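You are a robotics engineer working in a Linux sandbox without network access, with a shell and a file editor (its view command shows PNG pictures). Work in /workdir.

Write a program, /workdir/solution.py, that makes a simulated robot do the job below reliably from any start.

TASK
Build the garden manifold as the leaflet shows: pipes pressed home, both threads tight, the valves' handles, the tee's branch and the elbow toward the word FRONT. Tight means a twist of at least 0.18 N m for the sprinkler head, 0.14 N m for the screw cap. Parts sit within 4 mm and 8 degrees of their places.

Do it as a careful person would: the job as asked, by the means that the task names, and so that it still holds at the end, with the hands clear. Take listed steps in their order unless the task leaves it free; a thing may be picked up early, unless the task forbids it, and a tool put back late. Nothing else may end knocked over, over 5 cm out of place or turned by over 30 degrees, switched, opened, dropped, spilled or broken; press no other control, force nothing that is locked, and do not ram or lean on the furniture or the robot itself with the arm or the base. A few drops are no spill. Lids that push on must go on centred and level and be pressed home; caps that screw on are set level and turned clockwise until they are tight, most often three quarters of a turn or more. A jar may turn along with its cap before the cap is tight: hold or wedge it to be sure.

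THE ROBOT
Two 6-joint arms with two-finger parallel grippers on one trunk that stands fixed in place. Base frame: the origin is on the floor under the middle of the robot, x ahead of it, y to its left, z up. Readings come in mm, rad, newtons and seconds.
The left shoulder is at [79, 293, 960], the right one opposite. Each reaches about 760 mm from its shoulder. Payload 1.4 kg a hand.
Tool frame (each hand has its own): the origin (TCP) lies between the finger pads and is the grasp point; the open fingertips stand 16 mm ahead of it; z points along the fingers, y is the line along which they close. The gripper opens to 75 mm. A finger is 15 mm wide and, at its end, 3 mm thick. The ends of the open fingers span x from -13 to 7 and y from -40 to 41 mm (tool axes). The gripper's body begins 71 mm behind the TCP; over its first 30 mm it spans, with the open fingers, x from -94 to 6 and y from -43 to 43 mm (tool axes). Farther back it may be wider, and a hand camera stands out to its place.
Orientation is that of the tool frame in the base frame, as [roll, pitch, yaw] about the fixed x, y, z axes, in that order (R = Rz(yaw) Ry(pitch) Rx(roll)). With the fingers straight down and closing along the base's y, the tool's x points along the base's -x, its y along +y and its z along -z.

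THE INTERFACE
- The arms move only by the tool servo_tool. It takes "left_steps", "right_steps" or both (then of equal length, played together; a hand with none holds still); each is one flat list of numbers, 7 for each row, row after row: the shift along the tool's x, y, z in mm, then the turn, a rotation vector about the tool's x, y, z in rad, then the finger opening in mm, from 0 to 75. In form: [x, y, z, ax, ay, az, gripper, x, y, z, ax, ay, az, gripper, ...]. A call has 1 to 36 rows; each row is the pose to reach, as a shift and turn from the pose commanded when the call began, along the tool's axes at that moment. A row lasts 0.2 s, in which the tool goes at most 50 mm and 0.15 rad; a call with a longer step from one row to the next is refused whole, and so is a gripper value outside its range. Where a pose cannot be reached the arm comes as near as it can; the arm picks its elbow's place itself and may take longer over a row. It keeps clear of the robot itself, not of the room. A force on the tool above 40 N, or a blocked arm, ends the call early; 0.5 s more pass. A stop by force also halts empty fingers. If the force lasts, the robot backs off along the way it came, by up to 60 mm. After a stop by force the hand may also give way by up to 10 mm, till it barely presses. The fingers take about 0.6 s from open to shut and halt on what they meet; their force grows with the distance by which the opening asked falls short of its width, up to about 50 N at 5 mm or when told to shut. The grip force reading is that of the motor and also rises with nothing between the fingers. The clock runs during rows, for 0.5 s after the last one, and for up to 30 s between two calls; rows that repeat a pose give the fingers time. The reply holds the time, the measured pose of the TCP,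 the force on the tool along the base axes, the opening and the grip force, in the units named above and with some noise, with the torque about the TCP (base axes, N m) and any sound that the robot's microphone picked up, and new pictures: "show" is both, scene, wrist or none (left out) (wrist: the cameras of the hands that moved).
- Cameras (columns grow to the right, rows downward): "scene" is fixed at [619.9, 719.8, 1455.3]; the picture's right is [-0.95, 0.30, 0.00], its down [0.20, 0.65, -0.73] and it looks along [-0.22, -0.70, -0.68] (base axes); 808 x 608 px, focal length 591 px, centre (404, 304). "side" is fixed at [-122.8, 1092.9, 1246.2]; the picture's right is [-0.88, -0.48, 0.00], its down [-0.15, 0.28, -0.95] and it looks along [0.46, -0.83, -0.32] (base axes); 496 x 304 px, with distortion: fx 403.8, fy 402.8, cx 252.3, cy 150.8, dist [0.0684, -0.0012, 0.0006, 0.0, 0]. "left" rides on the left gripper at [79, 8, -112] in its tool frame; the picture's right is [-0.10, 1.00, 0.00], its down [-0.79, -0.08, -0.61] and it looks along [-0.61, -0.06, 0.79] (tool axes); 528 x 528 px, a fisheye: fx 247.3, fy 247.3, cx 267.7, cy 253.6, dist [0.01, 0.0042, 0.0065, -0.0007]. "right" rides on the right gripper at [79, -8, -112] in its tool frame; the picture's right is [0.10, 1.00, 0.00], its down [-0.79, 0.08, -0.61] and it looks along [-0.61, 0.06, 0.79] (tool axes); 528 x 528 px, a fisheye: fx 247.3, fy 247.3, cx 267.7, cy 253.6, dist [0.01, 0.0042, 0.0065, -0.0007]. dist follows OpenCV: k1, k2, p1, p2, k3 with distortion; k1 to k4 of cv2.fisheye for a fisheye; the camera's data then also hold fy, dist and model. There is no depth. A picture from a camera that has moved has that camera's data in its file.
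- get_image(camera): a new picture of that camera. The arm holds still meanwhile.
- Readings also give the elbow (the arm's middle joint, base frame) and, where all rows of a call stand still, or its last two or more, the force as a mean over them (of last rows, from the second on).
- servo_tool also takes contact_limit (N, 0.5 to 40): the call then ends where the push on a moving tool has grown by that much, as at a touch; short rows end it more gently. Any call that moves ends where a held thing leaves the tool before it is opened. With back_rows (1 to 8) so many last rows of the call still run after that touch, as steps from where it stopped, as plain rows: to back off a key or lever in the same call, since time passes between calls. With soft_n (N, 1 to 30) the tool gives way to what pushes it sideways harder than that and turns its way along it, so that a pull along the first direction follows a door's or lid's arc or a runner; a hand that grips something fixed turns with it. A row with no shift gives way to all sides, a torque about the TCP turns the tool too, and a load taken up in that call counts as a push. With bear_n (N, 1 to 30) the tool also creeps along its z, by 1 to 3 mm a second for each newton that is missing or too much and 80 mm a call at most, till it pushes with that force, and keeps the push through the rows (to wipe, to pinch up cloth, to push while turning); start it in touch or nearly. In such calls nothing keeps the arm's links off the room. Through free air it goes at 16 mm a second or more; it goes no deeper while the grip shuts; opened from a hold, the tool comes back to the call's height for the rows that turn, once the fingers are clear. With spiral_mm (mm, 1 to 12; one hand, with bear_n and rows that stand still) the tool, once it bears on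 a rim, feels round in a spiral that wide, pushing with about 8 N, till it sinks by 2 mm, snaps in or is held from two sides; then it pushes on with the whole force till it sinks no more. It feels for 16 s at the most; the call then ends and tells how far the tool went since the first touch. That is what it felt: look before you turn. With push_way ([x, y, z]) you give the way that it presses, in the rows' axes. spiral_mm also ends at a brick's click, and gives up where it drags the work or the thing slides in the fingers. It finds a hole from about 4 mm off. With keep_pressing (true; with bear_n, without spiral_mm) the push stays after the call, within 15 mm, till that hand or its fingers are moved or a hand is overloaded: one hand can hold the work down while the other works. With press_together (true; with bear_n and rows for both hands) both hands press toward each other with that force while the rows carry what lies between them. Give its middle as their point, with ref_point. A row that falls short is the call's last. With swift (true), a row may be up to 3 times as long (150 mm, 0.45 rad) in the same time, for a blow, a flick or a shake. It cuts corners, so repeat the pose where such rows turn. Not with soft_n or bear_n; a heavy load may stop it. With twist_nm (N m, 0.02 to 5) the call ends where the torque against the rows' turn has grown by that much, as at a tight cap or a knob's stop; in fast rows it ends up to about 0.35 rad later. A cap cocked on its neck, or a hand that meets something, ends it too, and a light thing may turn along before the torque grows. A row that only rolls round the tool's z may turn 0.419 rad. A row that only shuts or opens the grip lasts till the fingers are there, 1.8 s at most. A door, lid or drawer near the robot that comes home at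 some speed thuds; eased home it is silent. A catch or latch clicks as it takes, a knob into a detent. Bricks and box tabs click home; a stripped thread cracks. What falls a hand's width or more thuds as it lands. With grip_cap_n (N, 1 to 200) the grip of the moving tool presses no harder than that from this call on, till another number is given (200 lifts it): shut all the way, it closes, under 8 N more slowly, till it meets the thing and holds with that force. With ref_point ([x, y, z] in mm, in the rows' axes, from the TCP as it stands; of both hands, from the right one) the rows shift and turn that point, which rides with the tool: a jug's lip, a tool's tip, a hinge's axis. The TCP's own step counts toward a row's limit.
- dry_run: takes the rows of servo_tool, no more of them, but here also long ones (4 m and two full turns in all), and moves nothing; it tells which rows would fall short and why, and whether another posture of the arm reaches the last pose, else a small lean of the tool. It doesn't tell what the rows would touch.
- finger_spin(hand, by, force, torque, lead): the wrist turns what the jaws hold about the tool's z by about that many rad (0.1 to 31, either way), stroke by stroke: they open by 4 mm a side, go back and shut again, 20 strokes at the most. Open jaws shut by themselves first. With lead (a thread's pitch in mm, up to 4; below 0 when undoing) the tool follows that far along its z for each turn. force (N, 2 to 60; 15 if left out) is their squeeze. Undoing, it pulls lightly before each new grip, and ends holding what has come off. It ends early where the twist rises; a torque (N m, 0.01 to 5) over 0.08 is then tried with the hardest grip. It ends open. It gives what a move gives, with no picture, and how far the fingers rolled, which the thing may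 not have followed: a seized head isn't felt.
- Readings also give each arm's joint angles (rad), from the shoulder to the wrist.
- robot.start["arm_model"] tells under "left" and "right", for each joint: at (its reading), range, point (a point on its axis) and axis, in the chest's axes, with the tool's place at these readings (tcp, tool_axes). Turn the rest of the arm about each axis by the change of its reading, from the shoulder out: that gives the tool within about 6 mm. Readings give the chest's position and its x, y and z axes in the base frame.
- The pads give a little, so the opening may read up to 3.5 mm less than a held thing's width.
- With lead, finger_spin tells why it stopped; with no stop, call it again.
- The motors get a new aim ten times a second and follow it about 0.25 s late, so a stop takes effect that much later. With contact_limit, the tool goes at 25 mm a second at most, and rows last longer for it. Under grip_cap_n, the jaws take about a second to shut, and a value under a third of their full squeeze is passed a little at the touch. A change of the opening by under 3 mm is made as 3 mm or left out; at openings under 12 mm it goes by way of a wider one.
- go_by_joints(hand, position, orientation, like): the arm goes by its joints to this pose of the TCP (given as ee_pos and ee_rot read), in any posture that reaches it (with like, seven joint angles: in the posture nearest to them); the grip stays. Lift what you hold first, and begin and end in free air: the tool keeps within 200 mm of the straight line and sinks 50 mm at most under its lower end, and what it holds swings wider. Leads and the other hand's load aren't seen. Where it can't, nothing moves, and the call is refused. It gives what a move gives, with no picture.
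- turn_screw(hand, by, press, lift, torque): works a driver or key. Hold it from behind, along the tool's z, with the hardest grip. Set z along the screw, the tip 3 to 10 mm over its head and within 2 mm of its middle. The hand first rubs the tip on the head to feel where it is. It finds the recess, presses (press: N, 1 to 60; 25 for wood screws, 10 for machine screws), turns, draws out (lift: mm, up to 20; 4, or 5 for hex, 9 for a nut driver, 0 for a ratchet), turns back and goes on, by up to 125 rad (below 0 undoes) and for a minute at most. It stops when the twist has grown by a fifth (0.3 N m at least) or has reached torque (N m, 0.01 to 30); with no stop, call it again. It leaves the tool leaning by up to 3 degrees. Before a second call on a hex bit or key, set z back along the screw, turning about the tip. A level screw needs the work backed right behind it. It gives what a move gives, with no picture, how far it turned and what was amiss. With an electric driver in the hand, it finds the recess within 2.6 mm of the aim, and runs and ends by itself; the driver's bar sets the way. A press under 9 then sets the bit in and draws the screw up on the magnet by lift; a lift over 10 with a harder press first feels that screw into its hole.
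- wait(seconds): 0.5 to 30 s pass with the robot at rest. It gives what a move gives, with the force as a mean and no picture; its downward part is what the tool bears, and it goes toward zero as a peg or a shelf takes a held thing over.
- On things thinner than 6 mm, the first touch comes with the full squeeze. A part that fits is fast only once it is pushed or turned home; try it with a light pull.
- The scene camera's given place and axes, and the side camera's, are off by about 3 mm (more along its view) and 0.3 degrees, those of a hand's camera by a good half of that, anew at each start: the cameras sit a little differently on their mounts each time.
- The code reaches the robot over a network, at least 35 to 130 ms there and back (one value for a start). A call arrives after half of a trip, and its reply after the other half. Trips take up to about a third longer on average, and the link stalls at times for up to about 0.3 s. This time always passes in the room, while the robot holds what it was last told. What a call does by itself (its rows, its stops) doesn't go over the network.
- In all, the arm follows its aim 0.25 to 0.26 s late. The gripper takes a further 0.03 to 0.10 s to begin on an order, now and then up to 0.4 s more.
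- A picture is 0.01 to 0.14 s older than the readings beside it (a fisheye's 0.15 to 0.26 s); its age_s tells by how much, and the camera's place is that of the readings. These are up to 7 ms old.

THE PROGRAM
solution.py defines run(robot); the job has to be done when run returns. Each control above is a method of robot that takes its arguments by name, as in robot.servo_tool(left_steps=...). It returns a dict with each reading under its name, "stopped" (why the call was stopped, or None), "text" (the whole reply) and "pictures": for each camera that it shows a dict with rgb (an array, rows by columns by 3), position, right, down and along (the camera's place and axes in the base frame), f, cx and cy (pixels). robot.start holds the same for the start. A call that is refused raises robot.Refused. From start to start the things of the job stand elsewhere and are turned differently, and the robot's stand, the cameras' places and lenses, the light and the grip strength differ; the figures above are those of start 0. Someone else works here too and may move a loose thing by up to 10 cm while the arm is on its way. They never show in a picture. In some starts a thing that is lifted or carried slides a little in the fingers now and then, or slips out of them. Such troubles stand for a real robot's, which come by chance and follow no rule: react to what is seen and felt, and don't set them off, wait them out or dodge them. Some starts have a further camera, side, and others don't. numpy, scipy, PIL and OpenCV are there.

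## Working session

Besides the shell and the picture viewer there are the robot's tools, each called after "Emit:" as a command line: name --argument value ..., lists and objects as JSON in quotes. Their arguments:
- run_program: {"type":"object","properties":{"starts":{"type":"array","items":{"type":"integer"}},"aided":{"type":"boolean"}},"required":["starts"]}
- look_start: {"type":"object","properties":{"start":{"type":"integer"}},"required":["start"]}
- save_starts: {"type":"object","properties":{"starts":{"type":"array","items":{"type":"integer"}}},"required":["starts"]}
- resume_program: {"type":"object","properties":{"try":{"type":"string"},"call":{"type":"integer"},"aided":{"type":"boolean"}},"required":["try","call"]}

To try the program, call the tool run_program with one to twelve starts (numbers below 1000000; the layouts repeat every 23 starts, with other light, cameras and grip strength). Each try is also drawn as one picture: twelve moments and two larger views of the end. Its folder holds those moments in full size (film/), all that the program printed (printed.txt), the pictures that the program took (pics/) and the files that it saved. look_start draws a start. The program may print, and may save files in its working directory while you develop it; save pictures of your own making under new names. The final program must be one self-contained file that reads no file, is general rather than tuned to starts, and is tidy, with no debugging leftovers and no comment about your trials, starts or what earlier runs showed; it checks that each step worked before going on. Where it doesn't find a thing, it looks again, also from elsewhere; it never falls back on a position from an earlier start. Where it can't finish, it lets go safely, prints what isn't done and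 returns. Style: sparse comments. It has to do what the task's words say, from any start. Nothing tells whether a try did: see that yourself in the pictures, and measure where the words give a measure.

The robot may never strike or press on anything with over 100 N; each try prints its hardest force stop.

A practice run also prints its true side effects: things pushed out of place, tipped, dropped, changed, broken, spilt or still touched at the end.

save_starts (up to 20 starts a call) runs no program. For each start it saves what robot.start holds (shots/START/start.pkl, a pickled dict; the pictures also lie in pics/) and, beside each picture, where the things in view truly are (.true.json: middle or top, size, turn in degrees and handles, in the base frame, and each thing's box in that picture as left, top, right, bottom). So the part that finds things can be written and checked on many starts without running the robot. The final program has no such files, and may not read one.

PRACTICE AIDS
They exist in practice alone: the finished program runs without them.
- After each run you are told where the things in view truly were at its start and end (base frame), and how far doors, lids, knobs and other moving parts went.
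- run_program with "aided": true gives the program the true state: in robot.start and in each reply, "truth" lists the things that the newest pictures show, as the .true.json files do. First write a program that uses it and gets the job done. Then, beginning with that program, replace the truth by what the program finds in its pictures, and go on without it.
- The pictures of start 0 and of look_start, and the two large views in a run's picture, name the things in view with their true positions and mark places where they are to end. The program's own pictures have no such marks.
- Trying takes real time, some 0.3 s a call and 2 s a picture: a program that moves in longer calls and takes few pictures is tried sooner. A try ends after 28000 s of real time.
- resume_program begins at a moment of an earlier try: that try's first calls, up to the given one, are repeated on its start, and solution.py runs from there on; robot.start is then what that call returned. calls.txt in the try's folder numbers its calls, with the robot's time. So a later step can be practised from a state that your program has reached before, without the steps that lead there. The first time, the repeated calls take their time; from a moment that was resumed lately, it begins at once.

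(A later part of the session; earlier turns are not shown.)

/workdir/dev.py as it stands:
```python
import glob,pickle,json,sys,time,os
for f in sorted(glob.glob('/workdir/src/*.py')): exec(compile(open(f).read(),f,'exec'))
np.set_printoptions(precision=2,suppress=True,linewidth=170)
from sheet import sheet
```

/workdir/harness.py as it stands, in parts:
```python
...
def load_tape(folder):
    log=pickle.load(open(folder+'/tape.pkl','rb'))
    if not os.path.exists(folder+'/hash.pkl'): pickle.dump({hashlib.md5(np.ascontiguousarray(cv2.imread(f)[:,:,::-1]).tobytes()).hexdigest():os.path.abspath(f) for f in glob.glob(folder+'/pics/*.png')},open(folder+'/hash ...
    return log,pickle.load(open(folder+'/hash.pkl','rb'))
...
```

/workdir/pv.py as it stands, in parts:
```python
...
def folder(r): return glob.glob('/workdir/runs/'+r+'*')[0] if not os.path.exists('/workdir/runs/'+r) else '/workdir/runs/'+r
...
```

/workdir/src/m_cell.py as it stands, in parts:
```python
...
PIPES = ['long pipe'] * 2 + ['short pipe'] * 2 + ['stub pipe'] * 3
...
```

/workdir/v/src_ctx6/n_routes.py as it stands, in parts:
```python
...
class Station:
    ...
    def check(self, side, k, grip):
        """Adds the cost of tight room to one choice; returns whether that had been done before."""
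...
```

```bash
cd /workdir && grep -v "sure \|grasp<\|close_in<" runs/026_start63/out.txt | cut -c1-170 | head -175
```

```text
>regrip #155 t=429 
 >grab #155 t=429 blue valve L at(409 43 827) axis(0.0 0.0 1.0) tilt7 reach433 grip(-0 -1 47) cost0.2 play16
    156l travel<grab g51.8 F(1 0 1) Tz0.02 miss(0.0 0.3 -23.4) lean0.1 askew-8.2 s56 T(-1.6 0.8 0.6) t0 y-92.0 |0 T(1.7 1.3 -0.0) t0 y-84.0
    157l grab<regrip g51.8 F(-0 0 0) Tz0.03 miss(0.3 0.1 -23.6) lean0.1 askew-8.4 s58 T(-1.7 0.9 0.8) t0 y-92.0 |0 T(1.9 1.4 -0.1) t0 y-84.0
    163l touch<lift g36.1 F(-2 -0 -4) Tz-0.01 miss(-0.3 0.4 -22.7) lean0.6 askew-8.5
    164l touch<turn_part g36.1 F(-1 1 -1) Tz0.02 miss(-0.0 0.4 -22.9) lean1.0 askew-53.0
    165l touch<sink g36.1 F(0 -0 -1) Tz-0.02 miss(0.1 0.4 -22.9) lean0.9 askew-52.9
    166l review<sink g36.1 F(1 -1 -1) Tz0.04 miss(-0.3 -0.1 -22.8) lean1.5 askew-52.8 hand(7.0 0.2 5.1) s38 T(-1.4 0.7 -0.1) t1 y-137.0 |0 T(1.7 0.8 -0.1) t0 y-84.0
    167l pulse26<_go g36.1 F(0 -2 3) Tz0.02 miss(-0.3 0.4 -23.3) lean1.5 askew-52.8
    168l review<_go g36.1 F(1 -1 3) Tz-0.01 miss(-0.1 -0.2 -22.9) lean1.2 askew-52.8 hand(7.1 0.2 4.9) s35 T(-1.4 0.6 0.0) t1 y-137.0 |0 T(1.7 0.5 -0.1) t0 y-84.0
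    169l touch<lift g36.1 F(-1 2 -2) Tz0.00 miss(-0.8 0.2 -21.3) lean1.4 askew-52.8
    170l touch<turn_part g36.1 F(-0 -1 0) Tz-0.02 miss(-0.4 -0.7 -22.0) lean0.8 askew-0.7
    171l touch<sink g36.1 F(2 -1 -0) Tz0.00 miss(-0.3 -0.5 -22.1) lean0.7 askew-1.0
    172l review<sink g36.1 F(0 -0 -0) Tz-0.02 miss(-0.2 -0.0 -23.1) lean1.2 askew-1.0 hand(6.7 0.2 5.7) s39 T(-1.3 0.6 0.0) t1 y-85.0 |0 T(1.7 1.0 -0.1) t0 y-84.0
    173l pulse26<_go g36.1 F(0 -1 4) Tz0.00 miss(0.2 0.5 -23.2) lean1.4 askew-0.9
    174l review<_go g36.1 F(1 -1 3) Tz0.02 miss(-0.1 0.0 -23.5) lean1.4 askew-1.0 hand(6.7 0.2 6.0) s37 T(-2.0 0.4 0.5) t1 y-85.0 |0 T(1.2 0.7 -0.1) t0 y-84.0
>leave #174 t=464 
    175l let_go<leave g52.1 F(1 -1 1) Tz0.00 miss(-0.4 -0.1 -22.3) lean1.0 askew-1.0
    176l let_go<leave g52.1 F(-1 -0 -0) Tz-0.03 miss(-0.3 -0.0 -22.9) lean0.3 askew-1.1 s54 T(-1.6 0.8 0.0) t0 y-85.0 |0 T(1.7 1.2 -0.2) t0 y-84.0
>install #176 t=467 == stub pipe
 >grab #176 t=467 stub pipe L at(398 326 728) axis(0.0 0.0 1.0) tilt14 reach340 grip(0 0 50) cost0.1 play16
    177l travel<grab g38.1 F(1 -1 1) Tz0.05 s53 T(-63.5 -1.2 0.8) t0 y-89.0
    178l grab<take g38.1 F(1 1 0) Tz0.00 s53 T(-63.5 -1.2 0.7) t0 y-89.0
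    183l take<advance g20.7 F(-0 0 -1) Tz0.00
    184l watch<take g20.7 F(0 0 -1) Tz0.04 hand(5.0 -0.0 17.3) s46 T(-63.7 -1.6 -28.8) t0 y-89.0
 >enter #184 t=484 
    185l travel<enter g20.7 F(-2 2 -2) Tz-0.01 miss(1.3 2.9 24.6) lean1.0
    186l watch<review g20.7 F(-2 2 -2) Tz0.03 miss(0.7 3.2 25.4) lean0.8 hand(5.3 0.1 16.8) s38 T(-75.8 278.5 -201.1) t0 y-89.0 |48 T(1.5 0.6 -0.1) t0 y-84.0
  >regain #186 t=490 
    187l enter<advance g20.7 F(2 -0 0) Tz-0.03 miss(1.6 1.0 9.5) lean0.6 hand(5.4 0.1 16.6) s37 T(-76.7 280.4 -185.2) t0 y-89.0 |51 T(1.4 0.5 -0.1) t0 y-84.0
    188l enter<advance g20.7 F(1 -1 1) Tz-0.03 miss(0.4 0.3 2.3) lean0.9
    189l touch<enter g20.7 F(2 -3 1) Tz0.00 miss(0.4 -0.1 -4.8) lean0.9
 >press_home #189 t=496 
    190l touch<sink g20.7 F(0 -0 2) Tz0.02 miss(0.0 -0.7 -20.9) lean1.0
    191l review<sink g20.7 F(1 -1 2) Tz-0.02 miss(-0.3 -0.0 -20.7) lean1.1 hand(5.7 -0.1 16.1) s28 T(-75.0 281.5 -155.1) t0 y-89.0 |52 T(1.9 0.8 -0.2) t0 y-84.0
    192l pulse16<_press g20.7 F(1 -1 3) Tz-0.04 miss(0.3 0.5 -21.5) lean1.0
    193l pulse22<_press g20.7 F(-1 2 1) Tz0.01 miss(0.3 -0.2 -22.9) lean1.2 HEARD snap
SNAP
  >leave #193 t=505 
    194l let_go<leave g36.7 F(1 0 -1) Tz-0.01 miss(-0.4 -0.1 -22.3) lean1.1
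    195l let_go<leave g36.7 F(0 0 -1) Tz0.03 miss(-0.5 -0.0 -22.8) lean0.9 s46 T(-74.3 281.5 -153.0) t0 y-89.0 |52 T(2.2 0.9 -0.2) t0 y-84.0
>install #195 t=508 == hose tail
 >grab #195 t=508 hose tail R at(417 -385 729) axis(0.0 -0.0 1.0) tilt21 reach364 grip(-3 0 22) cost0.2 play16
    196l travel<park g36.7 F(2 1 0) Tz0.00
    197r travel<grab g42.0 F(-0 0 1) Tz0.00 s56 T(3.5 0.9 -0.1) t0 y-94.0
    198r grab<take g42.0 F(0 -1 0) Tz0.02 s58 T(3.7 0.9 -0.2) t0 y-94.0
    204r take<advance g25.8 F(1 -1 -1) Tz0.01
    205r watch<take g25.8 F(0 0 -2) Tz0.00 hand(-0.1 -0.1 -3.6) s54 T(3.6 1.2 0.1) t0 y-94.0
 >enter #205 t=529 
    206r travel<enter g25.8 F(-0 -1 -1) Tz0.00 miss(-0.8 -1.3 22.3) lean1.1
    207r watch<review g25.8 F(0 1 0) Tz-0.04 miss(-0.9 0.1 23.1) lean1.4 hand(-0.2 -0.1 -3.4) s71 T(-1.3 0.7 -0.3) t2 y-43.0 |58 T(2.2 1.1 -0.0) t0 y-84.0
    208r enter<advance g25.8 F(2 2 0) Tz0.01 miss(-0.5 -0.4 7.5) lean1.2 hand(-0.2 -0.1 -3.4) s68 T(-1.5 0.0 -0.5) t1 y-44.0 |61 T(2.2 0.8 0.0) t0 y-84.0
    209r enter<advance g25.8 F(2 2 0) Tz0.01 miss(-1.5 0.2 2.2) lean1.1
    210r enter<advance g25.8 F(1 2 1) Tz-0.04 miss(-0.5 -0.8 2.6) lean0.9
    211r enter<advance g25.8 F(3 2 0) Tz-0.02 miss(0.6 0.7 2.1) lean1.0
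    212r touch<enter g25.8 F(1 2 1) Tz0.00 miss(0.1 0.4 -4.7) lean0.7
 >press_home #212 t=544 
    213r touch<sink g25.8 F(1 2 0) Tz-0.01 miss(-0.3 1.2 -22.8) lean0.6
    214r review<sink g25.8 F(2 2 1) Tz-0.03 miss(-0.1 0.3 -22.2) lean0.6 hand(-0.1 -0.1 -3.5) s70 T(-0.7 -0.2 0.5) t1 y-43.0 |38 T(1.9 0.3 0.1) t0 y-84.0
    215r pulse16<_press g25.8 F(1 1 4) Tz-0.01 miss(1.4 0.3 -23.8) lean0.6
    216r pulse22<_press g25.8 F(2 0 3) Tz0.01 miss(1.6 0.5 -23.7) lean0.7
    217r pulse28<_press g25.8 F(2 2 2) Tz-0.02 miss(1.2 0.1 -24.3) lean0.2
NO SNAP
  >leave #217 t=557 
    218r let_go<leave g41.7 F(1 -0 -1) Tz-0.01 miss(-0.3 -0.0 -22.3) lean0.7
    219r let_go<leave g41.7 F(0 -0 -1) Tz-0.02 miss(-0.3 -0.1 -22.9) lean0.8 s79 T(-1.1 0.6 -0.7) t0 y-43.0 |14 T(1.8 0.5 0.1) t0 y-84.0
>install #219 t=560 == washer
 >grab #219 t=560 washer R at(327 -351 738) axis(0.0 -0.0 1.0) tilt29 reach267 grip(-5 0 10) cost0.3 play16
    220r travel<grab g46.8 F(-0 0 1) Tz-0.02 s65 T(3.7 -0.5 -1.5) t0 y-94.0
    221r grab<take g46.8 F(-1 0 2) Tz0.03 s51 T(3.8 -0.5 -1.4) t0 y-94.0
    226r take<advance g29.7 F(0 0 -1) Tz-0.04
    227r watch<take g29.7 F(0 -0 -2) Tz0.00 hand(-3.0 0.3 8.8) s11 T(2.3 0.6 -34.3) t0 y-92.0
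 >regain #227 t=581 
 >recover #227 t=581 
    228r recover<install g44.8 F(1 -0 -1) Tz-0.02
 >seek #228 t=582 
>search 228 ['washer'] [[194.0, -487.0], [464.0, -217.0]]
    229r travel<look_at g74.8 F(-1 1 0) Tz0.00
    230r travel<look_at g74.8 F(-1 0 0) Tz0.03
    231r travel<look_at g74.8 F(2 -0 -0) Tz-0.02
    232r travel<look_at g74.8 F(1 -1 1) Tz0.00
   find washe(327 -351)28
  searched 3s 232 missing [] washe(327 -351 739)
 >grab #232 t=594 washer R at(327 -351 737) axis(0.0 0.0 1.0) tilt29 reach267 grip(-5 0 10) cost0.3 play16
    233r travel<grab g46.8 F(1 0 -1) Tz0.00 s62 T(3.7 0.4 -1.0) t0 y-92.0
    234r grab<take g46.8 F(-1 -0 0) Tz-0.05 s48 T(3.9 0.2 -1.2) t0 y-92.0
    240r take<advance g30.0 F(-0 0 -1) Tz0.04
    241r watch<take g30.0 F(-1 1 -1) Tz0.03 hand(-0.6 -0.1 10.1) s61 T(3.8 -0.5 -1.1) t0 y-91.0
 >enter #241 t=616 
    242r travel<enter g30.0 F(-2 -2 -0) Tz0.01 miss(2.0 -1.1 23.5) lean0.7
    243r watch<review g30.0 F(-1 -3 -2) Tz-0.01 miss(2.4 -1.0 24.3) lean0.2 hand(-0.6 -0.2 10.1) s55 T(-0.5 0.8 -0.1) t0 y5.0 |59 T(1.7 0.5 0.2) t0 y-84.0
    244r enter<advance g30.0 F(-1 -1 -0) Tz0.01 miss(-0.2 -2.0 5.7) lean0.9 hand(-0.7 -0.1 10.2) s42 T(-0.9 0.7 -0.5) t1 y5.0 |70 T(1.7 0.4 0.2) t0 y-84.0
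    245r enter<advance g30.0 F(1 1 0) Tz0.02 miss(0.8 0.1 4.6) lean0.5
    246r enter<advance g30.0 F(1 2 1) Tz0.04 miss(-0.8 -0.5 2.2) lean1.0
    247r enter<advance g30.0 F(2 2 1) Tz0.00 miss(-0.0 -0.6 3.7) lean0.8
    248r touch<enter g30.0 F(2 2 2) Tz0.00 miss(-0.3 0.4 -3.4) lean0.8
 >drop_washer #248 t=634 
    249r drop_washer<install g30.0 F(2 2 1) Tz0.02 miss(-0.1 0.4 -3.6) lean0.9 hand(-0.8 -0.1 10.4) s48 T(-1.0 0.3 -0.1) t1 y5.0 |57 T(1.7 0.3 0.2) t0 y-84.0
    250r touch<drop_washer g30.0 F(2 2 0) Tz-0.02 miss(1.0 0.3 -7.0) lean0.8
    251r drop_washer<install g30.0 F(2 2 0) Tz0.00 miss(0.2 0.6 -7.3) lean0.8 hand(-0.8 -0.1 10.4) s40 T(-1.4 0.1 -0.4) t1 y7.0 |65 T(1.7 0.4 0.2) t0 y-84.0
  >leave #251 t=638 
    252r let_go<leave g45.9 F(0 -0 -1) Tz0.02 miss(-0.2 -0.0 -13.7) lean0.8
    253r let_go<leave g45.9 F(1 2 -0) Tz0.00 miss(-0.2 -0.2 -14.2) lean0.7 s76 T(-0.8 -0.3 0.6) t0 y5.0 |63 T(1.9 0.2 0.3) t0 y-84.0
>install #253 t=641 == sprinkler head
 >grab #253 t=641 sprinkler head R at(324 -406 730) axis(0.0 0.0 1.0) tilt30 reach280 grip(-4 0 18) cost0.4 play16
    254r travel<grab g49.0 F(0 0 2) Tz0.01 s79 T(4.6 0.3 -1.1) t0 y-94.0
    255r grab<take g49.0 F(1 1 0) Tz0.00 s60 T(4.5 0.4 -0.9) t0 y-94.0
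    261r take<advance g30.8 F(0 0 -0) Tz-0.01
    262r watch<take g30.8 F(-0 -0 -2) Tz0.01 hand(-6.4 -0.1 -0.9) s46 T(3.5 1.0 -0.3) t0 y-94.0
 >enter #262 t=662 
    263r travel<enter g30.8 F(2 2 1) Tz-0.03 miss(-1.3 -1.4 24.6) lean1.0
    264r watch<review g30.8 F(0 0 0) Tz0.00 miss(-0.9 -0.5 22.5) lean0.3 hand(-6.8 -0.1 0.2) s50 T(-2.8 -0.5 0.8) t4 y16.0 |67 T(1.3 0.6 0.2) t0 y-84.0
    265r enter<advance g30.8 F(0 1 1) Tz-0.02 miss(-2.8 -0.6 -0.2) lean1.6 hand(-6.8 -0.1 0.3) s40 T(-2.2 -0.7 1.4) t4 y17.0 |68 T(1.5 0.6 0.2) t0 y-84.0
    266r enter<advance g30.8 F(2 2 0) Tz0.00 miss(-2.0 -0.7 4.7) lean0.7
    267r enter<advance g30.8 F(2 3 0) Tz-0.01 miss(-0.5 0.0 4.8) lean0.6
    268r touch<enter g30.8 F(2 2 0) Tz-0.04 miss(0.5 1.1 -0.8) lean0.5
    269r enter<advance g30.8 F(1 2 1) Tz-0.01 miss(-0.6 -0.9 4.0) lean0.9
    270r enter<advance g30.8 F(1 1 0) Tz-0.02 miss(0.4 0.9 8.4) lean0.6
    271r enter<advance g30.8 F(1 2 1) Tz0.00 miss(0.3 0.4 7.1) lean0.7
    272r touch<enter g30.8 F(2 2 0) Tz-0.01 miss(1.9 1.0 -2.3) lean0.5
    273r enter<advance g30.8 F(2 2 1) Tz0.00 miss(0.7 0.2 4.5) lean0.6
    274r enter<advance g30.8 F(1 2 1) Tz0.01 miss(0.1 -0.7 3.3) lean0.7
    275r touch<enter g30.8 F(2 2 1) Tz0.01 miss(1.3 -0.7 -0.9) lean0.5
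    276r enter<advance g30.8 F(-1 -2 -1) Tz0.01 miss(0.6 -0.8 16.5) lean0.5
    277r watch<review g30.8 F(-1 -2 -2) Tz0.01 miss(0.7 0.5 17.4) lean0.7 hand(-7.0 -0.1 0.7) s46 T(-3.0 -0.9 1.1) t3 y17.0 |67 T(1.7 1.1 0.3) t0 y-84.0
    278r enter<advance g30.8 F(-1 -2 -1) Tz-0.01 miss(0.3 -0.9 5.2) lean1.0 hand(-6.9 -0.1 0.6) s44 T(-2.9 -0.9 1.1) t4 y17.0 |60 T(1.7 0.9 0.3) t0 y-84.0
    279r enter<advance g30.8 F(2 2 -0) Tz0.00 miss(0.5 1.0 2.4) lean1.1
    280r touch<enter g30.8 F(1 1 1) Tz-0.02 miss(1.2 0.4 -0.7) lean0.8
    281r enter<advance g30.8 F(3 2 1) Tz0.00 miss(-0.1 -1.2 4.9) lean0.9
    282r enter<advance g30.8 F(0 2 0) Tz-0.03 miss(1.9 0.8 8.4) lean0.6
    283r enter<advance g30.8 F(1 1 0) Tz-0.03 miss(-1.2 -2.3 3.5) lean0.9
    284r touch<enter g30.8 F(1 2 1) Tz-0.03 miss(-0.1 -0.1 -0.9) lean0.6
    285r enter<advance g30.8 F(2 2 1) Tz-0.02 miss(1.3 0.2 4.2) lean0.7
    286r enter<advance g30.8 F(1 2 1) Tz-0.02 miss(1.1 1.1 8.2) lean0.6
    287r enter<advance g30.8 F(2 2 0) Tz-0.01 miss(-0.0 -0.7 2.7) lean0.9
    288r touch<enter g30.8 F(2 2 0) Tz0.03 miss(1.4 1.3 -1.9) lean0.6
    289r enter<advance g30.8 F(-1 -1 -1) Tz-0.02 miss(0.5 -0.2 16.5) lean0.6
    290r watch<review g30.8 F(-2 -2 -1) Tz0.00 miss(0.6 0.1 16.8) lean0.5 hand(-7.0 -0.1 0.7) s49 T(-2.9 -0.7 1.6) t4 y17.0 |69 T(1.5 0.9 0.3) t0 y-84.0
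    291r enter<advance g30.8 F(-0 1 0) Tz0.00 miss(-0.2 -0.7 7.2) lean1.1 hand(-7.0 -0.1 0.6) s42 T(-2.3 -1.3 1.2) t4 y17.0 |60 T(1.6 0.8 0.3) t0 y-84.0
    292r enter<advance g30.8 F(2 2 0) Tz0.02 miss(0.0 0.2 3.3) lean0.8
    293r enter<advance g30.8 F(2 1 1) Tz0.00 miss(-1.5 -1.4 4.7) lean1.0
    294r enter<advance g30.8 F(2 1 0) Tz0.03 miss(-0.4 1.8 4.6) lean0.7
    295r touch<enter g30.8 F(2 2 0) Tz-0.01 miss(0.2 3.1 -2.3) lean0.6
    296r enter<advance g30.8 F(2 3 0) Tz-0.01 miss(-1.2 0.5 3.3) lean0.8
    297r touch<enter g30.8 F(2 3 0) Tz-0.01 miss(-0.1 2.8 -1.9) lean0.6
    298r enter<advance g30.8 F(2 1 -0) Tz0.01 miss(0.1 1.0 6.0) lean0.5
    299r enter<advance g30.8 F(2 2 -0) Tz0.00 miss(0.2 0.4 2.9) lean0.9
    300r enter<advance g30.8 F(2 2 -0) Tz0.02 miss(0.5 -0.7 2.6) lean0.7
    301r touch<enter g30.8 F(1 3 1) Tz-0.01 miss(2.6 1.1 -2.8) lean0.5
    302r enter<advance g30.8 F(-1 -2 -2) Tz-0.01 miss(0.9 -0.4 14.8) lean0.9
    303r watch<review g30.8 F(-2 -2 -0) Tz-0.01 miss(0.4 0.5 15.0) lean1.0 hand(-7.1 -0.1 0.8) s50 T(-3.1 -1.1 1.4) t4 y17.0 |65 T(1.6 1.1 0.3) t0 y-84.0
    304r enter<advance g30.8 F(2 3 1) Tz0.03 miss(0.3 -2.1 5.4) lean1.2 hand(-7.1 -0.1 0.7) s39 T(-3.0 -0.8 1.0) t4 y17.0 |64 T(1.6 1.0 0.3) t0 y-84.0
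    305r enter<advance g30.8 F(1 2 1) Tz-0.05 miss(2.2 0.3 7.0) lean0.6
    306r enter<advance g30.8 F(1 2 1) Tz0.01 miss(0.9 -0.6 5.8) lean0.9
    307r enter<advance g30.8 F(1 2 -0) Tz0.05 miss(1.1 -0.8 1.7) lean1.1
    308r touch<enter g30.8 F(0 -0 -0) Tz0.00 miss(3.2 0.5 -2.4) lean0.5
    309r enter<advance g30.8 F(1 2 1) Tz0.01 miss(1.9 -0.3 3.2) lean0.7
    310r enter<advance g30.8 F(3 3 0) Tz0.01 miss(-0.3 -1.5 2.7) lean0.7
    311r enter<advance g30.8 F(1 2 0) Tz0.03 miss(-0.7 -0.4 5.6) lean0.7
    312r touch<enter g30.8 F(2 1 1) Tz0.02 miss(0.2 2.1 -1.9) lean0.6
    313r enter<advance g30.8 F(0 2 0) Tz-0.01 miss(1.7 1.9 6.2) lean0.6
    314r enter<advance g30.8 F(1 0 -1) Tz0.01 miss(-0.2 0.7 1.5) lean1.0
    315r enter<advance g30.8 F(2 2 1) Tz0.01 miss(0.6 1.0 4.9) lean0.9
    316r touch<enter g30.8 F(2 2 0) Tz0.00 miss(2.1 1.7 -4.5) lean0.8
 >screw_tight #316 t=770 
    317r touch<screw_tight g30.8 F(0 2 4) Tz0.00 miss(2.3 2.7 -7.7) lean0.6
    318r touch<turn_part g30.8 F(-2 -3 2) Tz0.06 miss(2.1 1.9 -8.4) lean0.7
  >leave #318 t=772 
    319r let_go<leave g46.8 F(-0 -1 -1) Tz0.00 miss(-0.1 -0.0 -8.4) lean0.8
    320r let_go<leave g46.8 F(1 1 0) Tz0.04 miss(0.1 0.1 -6.5) lean0.9 s49 T(-1.1 -0.0 0.8) t0 y6.0 |72 T(2.0 0.7 0.3) t0 y-84.0
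  >grab #320 t=775 sprinkler head L at(401 128 902) axis(0.0 0.0 1.0) tilt6 reach381 grip(-1 0 16) cost0.4 play16
    321r travel<park g46.8 F(1 -1 1) Tz-0.03 miss(0.1 0.1 -6.5) lean0.9
    322l travel<grab g47.6 F(2 -0 1) Tz-0.03 miss(0.3 0.2 -5.9) lean0.7 s59 T(-1.6 -0.0 0.2) t0 y6.0 |72 T(1.6 0.5 0.3) t0 y-84.0
    323l grab<screw_tight g47.6 F(-1 0 1) Tz-0.05 miss(0.3 0.2 -5.8) lean0.7 s74 T(-1.3 0.1 0.1) t0 y6.0 |71 T(1.7 0.5 0.3) t0 y-84.0
    328l touch<turn_part g30.8 F(2 -1 4) Tz0.02 miss(-0.2 -1.1 -6.9) lean1.2
```

```bash
cd /workdir && awk '/>grab #320/{f=1} f' runs/026_start63/out.txt | grep -v "sure \|grasp<\|>leave\|screw_tight<g\|screw_tight<ins" | cut -c1-150 | awk '/turn_part|close_in|TROUBLE|END|>/' | awk 'NR<44 || NR%6==0' | head -75; grep -n "TROUBLE\|Stopped" runs/026_start63/out.txt | head
```

```text
  >grab #320 t=775 sprinkler head L at(401 128 902) axis(0.0 0.0 1.0) tilt6 reach381 grip(-1 0 16) cost0.4 play16
    324l close_in<grab g47.6 F(-1 -0 1) Tz0.00 miss(0.3 0.2 -5.7) lean0.8 s70 T(-1.3 0.1 0.1) t0 y6.0 |65 T(1.6 0.4 0.3) t0 y-84.0
    328l touch<turn_part g30.8 F(2 -1 4) Tz0.02 miss(-0.2 -1.1 -6.9) lean1.2
    333l close_in<screw_tight g46.8 F(-2 0 -0) Tz0.02 miss(0.0 -0.1 -5.8) lean0.4 s66 T(-2.1 -0.1 0.1) t0 y-105.0 |45 T(1.6 0.9 0.4) t0 y-83.0
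    337l touch<turn_part g30.8 F(1 0 4) Tz0.02 miss(0.3 -0.0 -6.2) lean1.0
    342l close_in<screw_tight g46.8 F(-2 0 -0) Tz0.02 miss(0.4 0.1 -5.8) lean0.4 s65 T(-1.8 -0.5 0.3) t0 y92.0 |39 T(1.5 0.7 0.4) t0 y-83.0
    346l touch<turn_part g30.8 F(0 0 3) Tz0.08 miss(0.3 -0.5 -6.0) lean1.0
    351l close_in<screw_tight g46.8 F(-1 -0 -0) Tz-0.07 miss(0.3 -0.1 -5.7) lean0.3 s63 T(-1.8 -0.4 0.2) t0 y-68.0 |66 T(1.3 0.6 0.4) t0 y-83.0
    352l close_in<screw_tight g46.8 F(-1 0 -0) Tz-0.02 miss(0.4 -0.1 -5.7) lean0.7 s66 T(-1.9 -0.3 0.1) t0 y-68.0 |63 T(1.2 0.7 0.4) t0 y-83.0
    353l close_in<screw_tight g46.8 F(1 -0 -0) Tz-0.01 miss(0.4 -0.1 -5.6) lean0.8 s68 T(-1.8 -0.1 0.1) t0 y-68.0 |62 T(1.3 0.7 0.4) t0 y-83.0
    357l touch<turn_part g30.8 F(1 -1 4) Tz0.04 miss(-0.6 -0.1 -6.1) lean1.0
    362l close_in<screw_tight g46.8 F(-0 -0 0) Tz-0.01 miss(0.2 -0.0 -5.9) lean0.5 s64 T(-1.8 -0.4 0.5) t0 y128.0 |63 T(1.2 0.6 0.5) t0 y-83.0
    363l close_in<screw_tight g46.8 F(0 1 -0) Tz-0.01 miss(0.2 0.1 -5.8) lean0.8 s69 T(-1.7 -0.3 0.4) t0 y128.0 |55 T(1.2 0.7 0.5) t0 y-83.0
    367l touch<turn_part g30.8 F(0 2 2) Tz-0.02 miss(1.0 0.1 -5.7) lean0.9 STOP stopped in row 9 (left hand): the torque grew by the amount asked; the
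    368l touch<turn_part g30.8 F(-0 -0 0) Tz0.02 miss(0.7 0.1 -6.0) lean0.9
    369l touch<turn_part g30.8 F(1 -1 4) Tz0.02 miss(0.7 -0.4 -6.0) lean0.9
    370l touch<turn_part g30.8 F(1 0 5) Tz0.01 miss(0.7 -0.4 -5.9) lean0.8
    371l touch<turn_part g30.8 F(1 -1 3) Tz0.02 miss(0.5 -0.5 -5.7) lean0.9
    372l touch<turn_part g30.8 F(1 -2 2) Tz-0.01 miss(0.5 -0.2 -5.9) lean1.0
    373l touch<turn_part g30.8 F(1 0 4) Tz0.05 miss(0.8 -0.3 -6.0) lean0.8
    374l touch<turn_part g30.8 F(0 -1 5) Tz0.04 miss(0.6 -0.0 -6.3) lean0.9
    375l touch<turn_part g30.8 F(2 -1 3) Tz0.03 miss(0.5 -0.2 -6.3) lean0.7
    379l close_in<screw_tight g46.8 F(-1 1 -0) Tz0.00 miss(-0.2 0.0 -6.0) lean0.8 s0 T(-73.3 -40.1 0.4) t0 y56.0 |0 T(11.2 -6.9 0.5) t0 y-53.0
    380l close_in<screw_tight g46.8 F(-0 1 -0) Tz-0.02 miss(-0.1 -0.0 -6.1) lean1.0 s0 T(-73.6 -39.9 0.5) t0 y56.0 |0 T(11.3 -6.8 0.5) t0 y-53.0
    381l close_in<screw_tight g46.8 F(0 1 0) Tz0.03 miss(-0.1 -0.1 -6.2) lean1.0 s0 T(-73.7 -39.8 0.5) t0 y56.0 |0 T(11.4 -6.8 0.5) t0 y-53.0
!!TROUBLE screw_tight 385 the fingers missed the sprinkler head
 >recover #385 t=927 
 >screw_tight #385 t=927 
  >grab #385 t=927 sprinkler head L at(397 126 902) axis(0.0 0.0 1.0) tilt6 reach379 grip(-1 0 16) cost0.4 play16
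!!TROUBLE grab 386 the sprinkler head is not where it was
 >recover #386 t=929 
 >seek #386 t=929 
>search 386 ['sprinkler head'] [[263.0, -9.0], [533.0, 261.0]]
>search 395 ['sprinkler head'] [[256.0, -595.0], [584.0, -234.0]]
>search 401 ['sprinkler head'] [[256.0, -234.0], [584.0, 127.0]]
>search 409 ['sprinkler head'] [[256.0, 127.0], [584.0, 489.0]]
!!TROUBLE seek 417 the sprinkler head was not found
 >recover #417 t=1083 
 >seek #417 t=1083 
>search 417 ['sprinkler head'] [[263.0, -9.0], [533.0, 261.0]]
>search 424 ['sprinkler head'] [[256.0, -595.0], [584.0, -234.0]]
>search 430 ['sprinkler head'] [[256.0, -234.0], [584.0, 127.0]]
>search 437 ['sprinkler head'] [[256.0, 127.0], [584.0, 489.0]]
>search 449 ['sprinkler head'] [[256.0, -595.0], [584.0, -234.0]]
>search 471 ['sprinkler head'] [[263.0, -9.0], [533.0, 261.0]]
>withdraw #499 t=1470 
301:!!TROUBLE screw_tight 385 the fingers missed the sprinkler head
307:!!TROUBLE grab 386 the sprinkler head is not where it was
356:!!TROUBLE seek 417 the sprinkler head was not found
401:!!TROUBLE seek 445 the sprinkler head was not found
443:!!TROUBLE seek 471 the sprinkler head was not found
488:!!TROUBLE seek 499 the sprinkler head was not found
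490:Stopped: the sprinkler head was not found. Not fitted: short pipe, long pipe, red valve, tee, sprinkler head, stub pipe, stub pipe, elbow, stop end.
```

View /workdir/runs/026_start63/film.png

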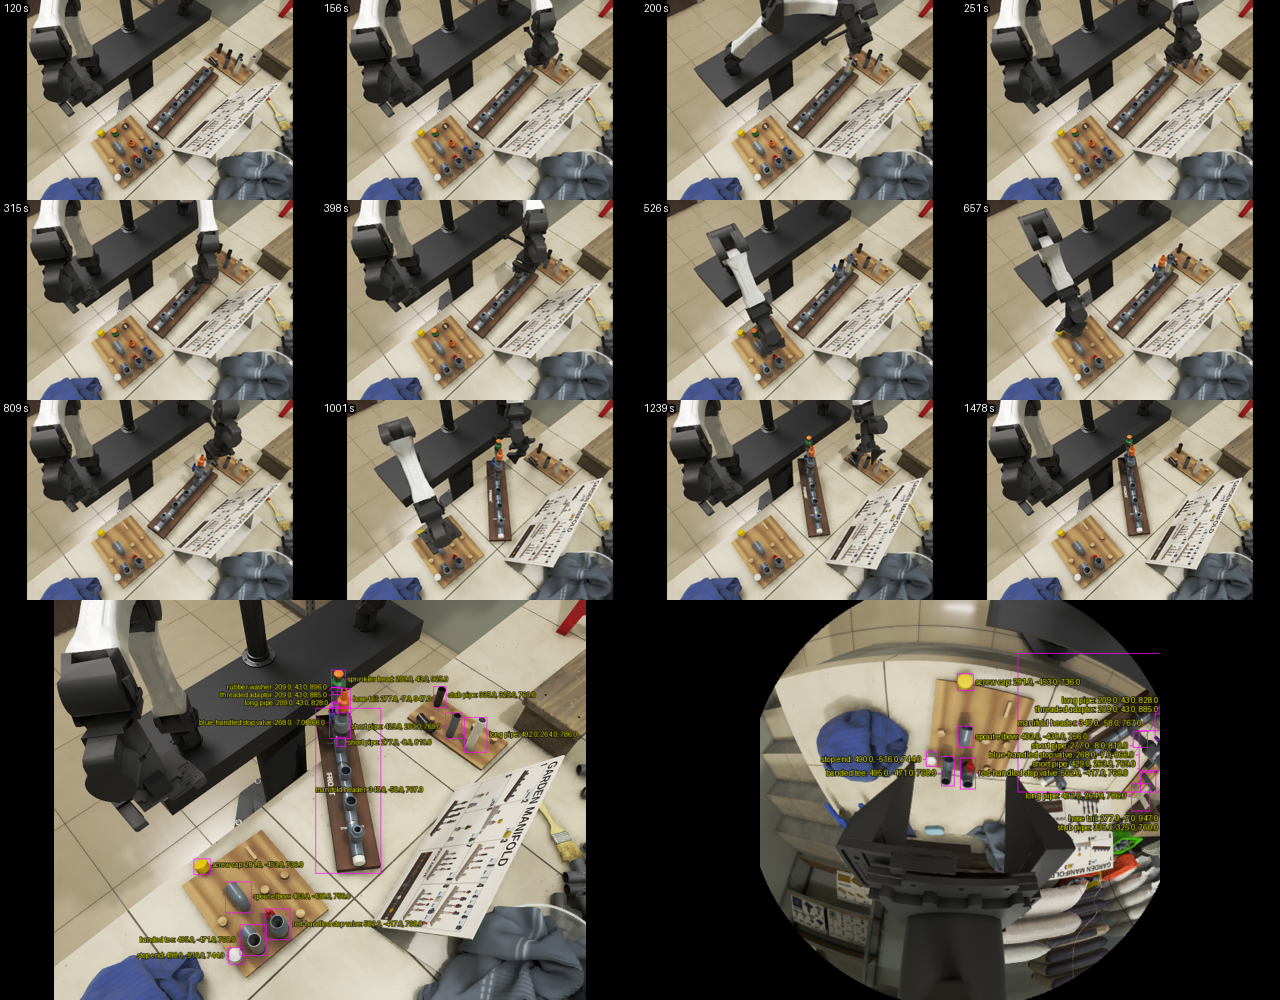

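```bash
cd /workdir && python - <<'E'
from pv import *
log,files=load_tape(folder('026_start63'))
last=None
for n in sorted(log):
    if n>390: break
    T={t['name']:t for t in log[n][2].get('truth') or []}
    if not log[n][2].get('pictures'): continue
    s=' '.join('%s y%d z%s'%(k[:9],T[k]['yaw'],[T[k]['foot_top_z'][0],T[k]['centre'][2],T[k]['foot_top_z'][1]]) for k in ('threaded adaptor','blue-handled stop valve','hose tail','sprinkler head') if k in T)+' H%s y%d'%(T['manifold header']['centre'][:2],T['manifold header']['yaw']) if 'manifold header' in T else ''
    if s!=last and (n>315 or n in(155,156,176,191,195,219)): print(n,s)
    last=s
E
grep -n " 37[5-9]l" runs/026_start63/out.txt | cut -c1-200; O=0 python pv.py 026_start63 363,379 1 264 264 264
```

```text
155 threaded  y-39 z[862.0, 885.0, 908.0] blue-hand y-92 z[827.0, 866.0, 905.0] hose tail y-94 z[729.0, 756.0, 784.0] sprinkler y-94 z[729.0, 751.0, 774.0] H[418.0, -41.0] y-84
176 threaded  y-40 z[862.0, 885.0, 908.0] blue-hand y-85 z[827.0, 866.0, 905.0] hose tail y-94 z[729.0, 756.0, 784.0] sprinkler y-94 z[729.0, 751.0, 774.0] H[418.0, -41.0] y-84
219 threaded  y-40 z[862.0, 885.0, 908.0] blue-hand y-85 z[827.0, 866.0, 905.0] hose tail y-43 z[920.0, 947.0, 975.0] sprinkler y-94 z[729.0, 751.0, 774.0] H[418.0, -41.0] y-84
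320 threaded  y-40 z[862.0, 885.0, 908.0] blue-hand y-85 z[827.0, 866.0, 905.0] hose tail y-43 z[920.0, 947.0, 975.0] sprinkler y6 z[902.0, 925.0, 947.0] H[418.0, -41.0] y-84
333 threaded  y-148 z[862.0, 885.0, 908.0] blue-hand y-91 z[827.0, 866.0, 905.0] hose tail y-52 z[920.0, 947.0, 975.0] sprinkler y-105 z[902.0, 925.0, 947.0] H[418.0, -41.0] y-83
342 threaded  y55 z[862.0, 885.0, 908.0] blue-hand y-91 z[827.0, 866.0, 905.0] hose tail y-53 z[920.0, 947.0, 975.0] sprinkler y92 z[902.0, 925.0, 947.0] H[418.0, -41.0] y-83
351 threaded  y-105 z[862.0, 885.0, 908.0] blue-hand y-91 z[827.0, 866.0, 905.0] hose tail y-55 z[920.0, 947.0, 975.0] sprinkler y-68 z[902.0, 925.0, 947.0] H[418.0, -41.0] y-83
362 threaded  y146 z[862.0, 885.0, 908.0] blue-hand y-91 z[827.0, 866.0, 905.0] hose tail y-56 z[920.0, 947.0, 975.0] sprinkler y128 z[902.0, 925.0, 947.0] H[418.0, -41.0] y-83
379 threaded  y37 z[862.0, 885.0, 908.0] blue-hand y-61 z[827.0, 866.0, 905.0] hose tail y-29 z[920.0, 947.0, 975.0] sprinkler y56 z[902.0, 925.0, 947.0] H[427.0, -50.0] y-53
387 threaded  y38 z[861.0, 885.0, 910.0] blue-hand y-61 z[826.0, 866.0, 907.0] hose tail y-29 z[919.0, 947.0, 976.0] sprinkler y54 z[901.0, 925.0, 949.0] H[427.0, -50.0] y-53
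388 threaded  y38 z[861.0, 885.0, 909.0] blue-hand y-61 z[827.0, 866.0, 905.0] hose tail y-28 z[920.0, 947.0, 975.0] sprinkler y46 z[902.0, 925.0, 948.0] H[430.0, -47.0] y-53
389 threaded  y39 z[862.0, 885.0, 908.0] blue-hand y-61 z[827.0, 866.0, 905.0] hose tail y-28 z[920.0, 947.0, 975.0] sprinkler y46 z[902.0, 925.0, 947.0] H[430.0, -47.0] y-53
289:    375l touch<turn_part g30.8 F(2 -1 3) Tz0.03 miss(0.5 -0.2 -6.3) lean0.7
290:    376l touch<screw_tight g30.8 F(1 -1 3) Tz-0.03 miss(0.2 -0.8 -6.0) lean0.7
292:    377l let_go<leave g46.8 F(0 -0 1) Tz0.03 miss(-0.2 -0.0 -6.0) lean0.8
293:    378l screw_tight<install g46.8 F(2 -0 1) Tz-0.03 miss(-0.2 -0.0 -6.0) lean0.8
294:    379l close_in<screw_tight g46.8 F(-1 1 -0) Tz0.00 miss(-0.2 0.0 -6.0) lean0.8 s0 T(-73.3 -40.1 0.4) t0 y56.0 |0 T(11.2 -6.9 0.5) t0 y-53.0
```

View /workdir/v/a.png

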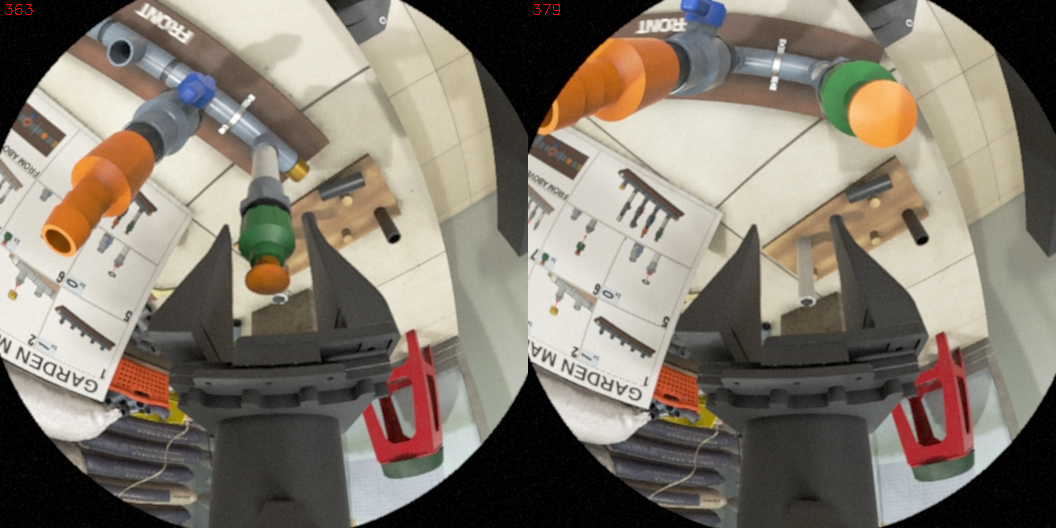

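```bash
cd /workdir
cat t8.py; cat dv2.py | head -60; python - <<'E'
from pv import *
log,files=load_tape(folder('026_start63'))
for n in (376,377,378,379): print(n,log[n][2]['left_joint angles'],log[n][2]['left_ee_pos'],len(log[n][1]['left_steps'])//7)
E
```

```text
from t2 import *
class FakeRobot:
    def __init__(s,st): s.start=st
def make(s):
    st=pickle.load(open(f'shots/{s%23}/start.pkl','rb')); c=Cell(FakeRobot(st)); B=truth_bodies([l['truth'] for l in L[s]]); known=[b for b in B if b.name in SLABS]
    for b in known: c.world.put(c.slabs[b.name],b.T,spread(1,1))
    left,right=c.slabs['pipe board'].T[:3,3],c.slabs['fittings board'].T[:3,3]; c.zones=surroundings(left,right)
    c.table=np.array([[(left[0]+right[0])/2-168,right[1]-185],[(left[0]+right[0])/2+160,left[1]+190]])
    c.spots=[np.array([x,y,TABLE_Z]) for x in c.table[0,0]+np.array([45,85,130]) for y in range(-140,211,70)]
    f=f'v/found{s}.pkl'
    if not os.path.exists(f):
        F=[]
        for side in (0,1):
            p=c.slabs[['pipe board','fittings board'][side]].T[:2,3]; F+=find(FIT if side else PIP,views(s,[side,2+side,4+side,6+side]),known,(p-[190,190],p+[190,220]))
        pickle.dump([(b.name,b.T,b.sureness) for b in F],open(f,'wb'))
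    for n,T,su in pickle.load(open(f,'rb')):
        p=next(p for p in c.parts if p.name==n and p not in c.world.bodies); u=min([u for u in B if u.name==n],key=lambda u:norm(u.T[:3,3]-T[:3,3]))
        if n in('adaptor','stop end') and (norm(u.centre-apply(T,u.shape.centre))>5 or abs(u.T[2,2]-T[2,2])>.3): T=u.T
        c.world.put(p,T,spread(1,1))
    return c
def describe(c,route):
    o=[]
    for st,(side,k,g) in route:
        T=st.tools[k,g]; P=st.poses[k]; o.append('%s%d'%('LR'[side],np.degrees(np.arccos(-T[2,2])))+('@%d'%norm(T[:2,3]-shoulder(c.arms[side].hand)[:2]) if st.work else '')+('' if P[2,2]>.98 else '_')+('y%d'%(k*15) if st.work and k and HOLDS[st.grips.part.name][0]==1 else ''))
    return ' '.join(o)
if __name__=='__main__':
  for s in map(int,sys.argv[1].split(',')):
    if s not in L: continue
    c=make(s); tops={}; out=[]; t=time.time()
    for n,o in LEAFLET:
        g=Goal(c.header,n,o,tops.get(o)); P=[(plan(c,p,g),p) for p in c.loose() if p.name==n]; (cost,route),p=min(P,key=lambda x:x[0][0])
        out.append('%s %.1f %s'%(n[:4],cost,describe(c,route)) if cost>float(sys.argv[2]) else ''); c.world.put(p,g.seat(),spread(1,1),g.parent)
        if n!='washer': tops[o]=p
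    print(s%23,'%.0fs'%(time.time()-t),'; '.join(x for x in out if x),flush=True)
from dev import *
NAMES={'manifold header':'header','threaded adaptor':'adaptor','rubber washer':'washer','blue-handled stop valve':'blue valve','red-handled stop valve':'red valve','banded tee':'tee','spout elbow':'elbow'}
def merge_truth(truths):
    T=[]
    for tr in truths:
        for t in tr:
            if not any(u['name']==NAMES.get(t['name'],t['name']) and norm(np.array(u['centre'])-t['centre'])<10 for u in T): T.append({**t,'name':NAMES.get(t['name'],t['name'])})
    return [t for t in T if t['name'] in SHAPES]
def truth_pose(t):
    R=turn(2,t['yaw']*DEG); shape=SHAPES[t['name']]
    if 60<t['tilt']<120: R=R@turn(1,t['tilt']*DEG)
    if t['tilt']>170: R=R@turn(0,np.pi)
    return shifted(R,np.array(t['centre'])-apply(R,shape.centre))
def truth_bodies(truths,stubs=True):
    B=[]
    for t in merge_truth(truths):
        b=Body(t['name'],SHAPES[t['name']],truth_pose(t)); b.t=t; b.ok=t['tilt']<6 or (t['tilt']==90 and 'pipe' in t['name']); B.append(b)
    w=[b for b in B if b.name=='washer']; lp=[b for b in B if b.name=='long pipe']
    def add(n,T,ok=True): b=Body(n,SHAPES[n],T); b.ok=ok; b.t=None; B.append(b)
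    if w: add('fittings board',pose([*w[0].T[:2,3],720])@turn(2,w[0].t['yaw']*DEG)@pose([54.55,88.15,0]))
    if len(lp)==2:
        P=pose([*(lp[0].T[:2,3]+lp[1].T[:2,3])/2,720])@turn(2,lp[0].t['yaw']*DEG)
        add('pipe board',P@pose([0,-77.5,0]))
        if stubs:
            for xy in ((-32,-109.5),(32,-142.5)): add('stub pipe',P@pose([*xy,9]),False)
    return B
def draw(view,o=None,scale=2,col=(0,255,0),im=None):
    if im is None: im=cv2.resize((255*(view.rgb/255)**.75).astype(np.uint8)[:,:,::-1],None,fx=scale,fy=scale,interpolation=cv2.INTER_CUBIC)
    if o is not None:
        for p,n in zip(view.project(o.points()),o.normals):
            t=np.array([n[1],-n[0]])*.9
            a,b=[tuple((((p+k*t+.5)*scale-.5)*16).round().astype(int)) for k in (-1,1)]
            cv2.line(im,a,b,col,1,cv2.LINE_AA,4)
    return im
def survey_logs():
    return {int(f.split('start')[1].split('/')[0]):pickle.load(open(f,'rb')) for f in sorted(glob.glob('/workdir/runs/00[89]_start*/log.pkl'))}
376 [0.529, 0.45, 0.0, 1.503, 1.117, 1.452, -1.093] [399.4, 123.5, 917.4] 2
377 [0.527, 0.45, 0.0, 1.503, 1.117, 1.45, -1.093] [400.0, 124.4, 917.3] 1
378 [0.421, 0.422, 0.0, 1.562, 1.131, 1.695, 1.325] [391.3, 128.2, 913.2] 31
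379 [0.419, 0.431, 0.0, 1.532, 1.154, 1.684, 1.318] [392.6, 126.3, 917.2] 4
```

```bash
cd /workdir && python pv.py 026_start63 254,262,264,278,320,323 3.6 50 267 225
```

```text
(no output)
```

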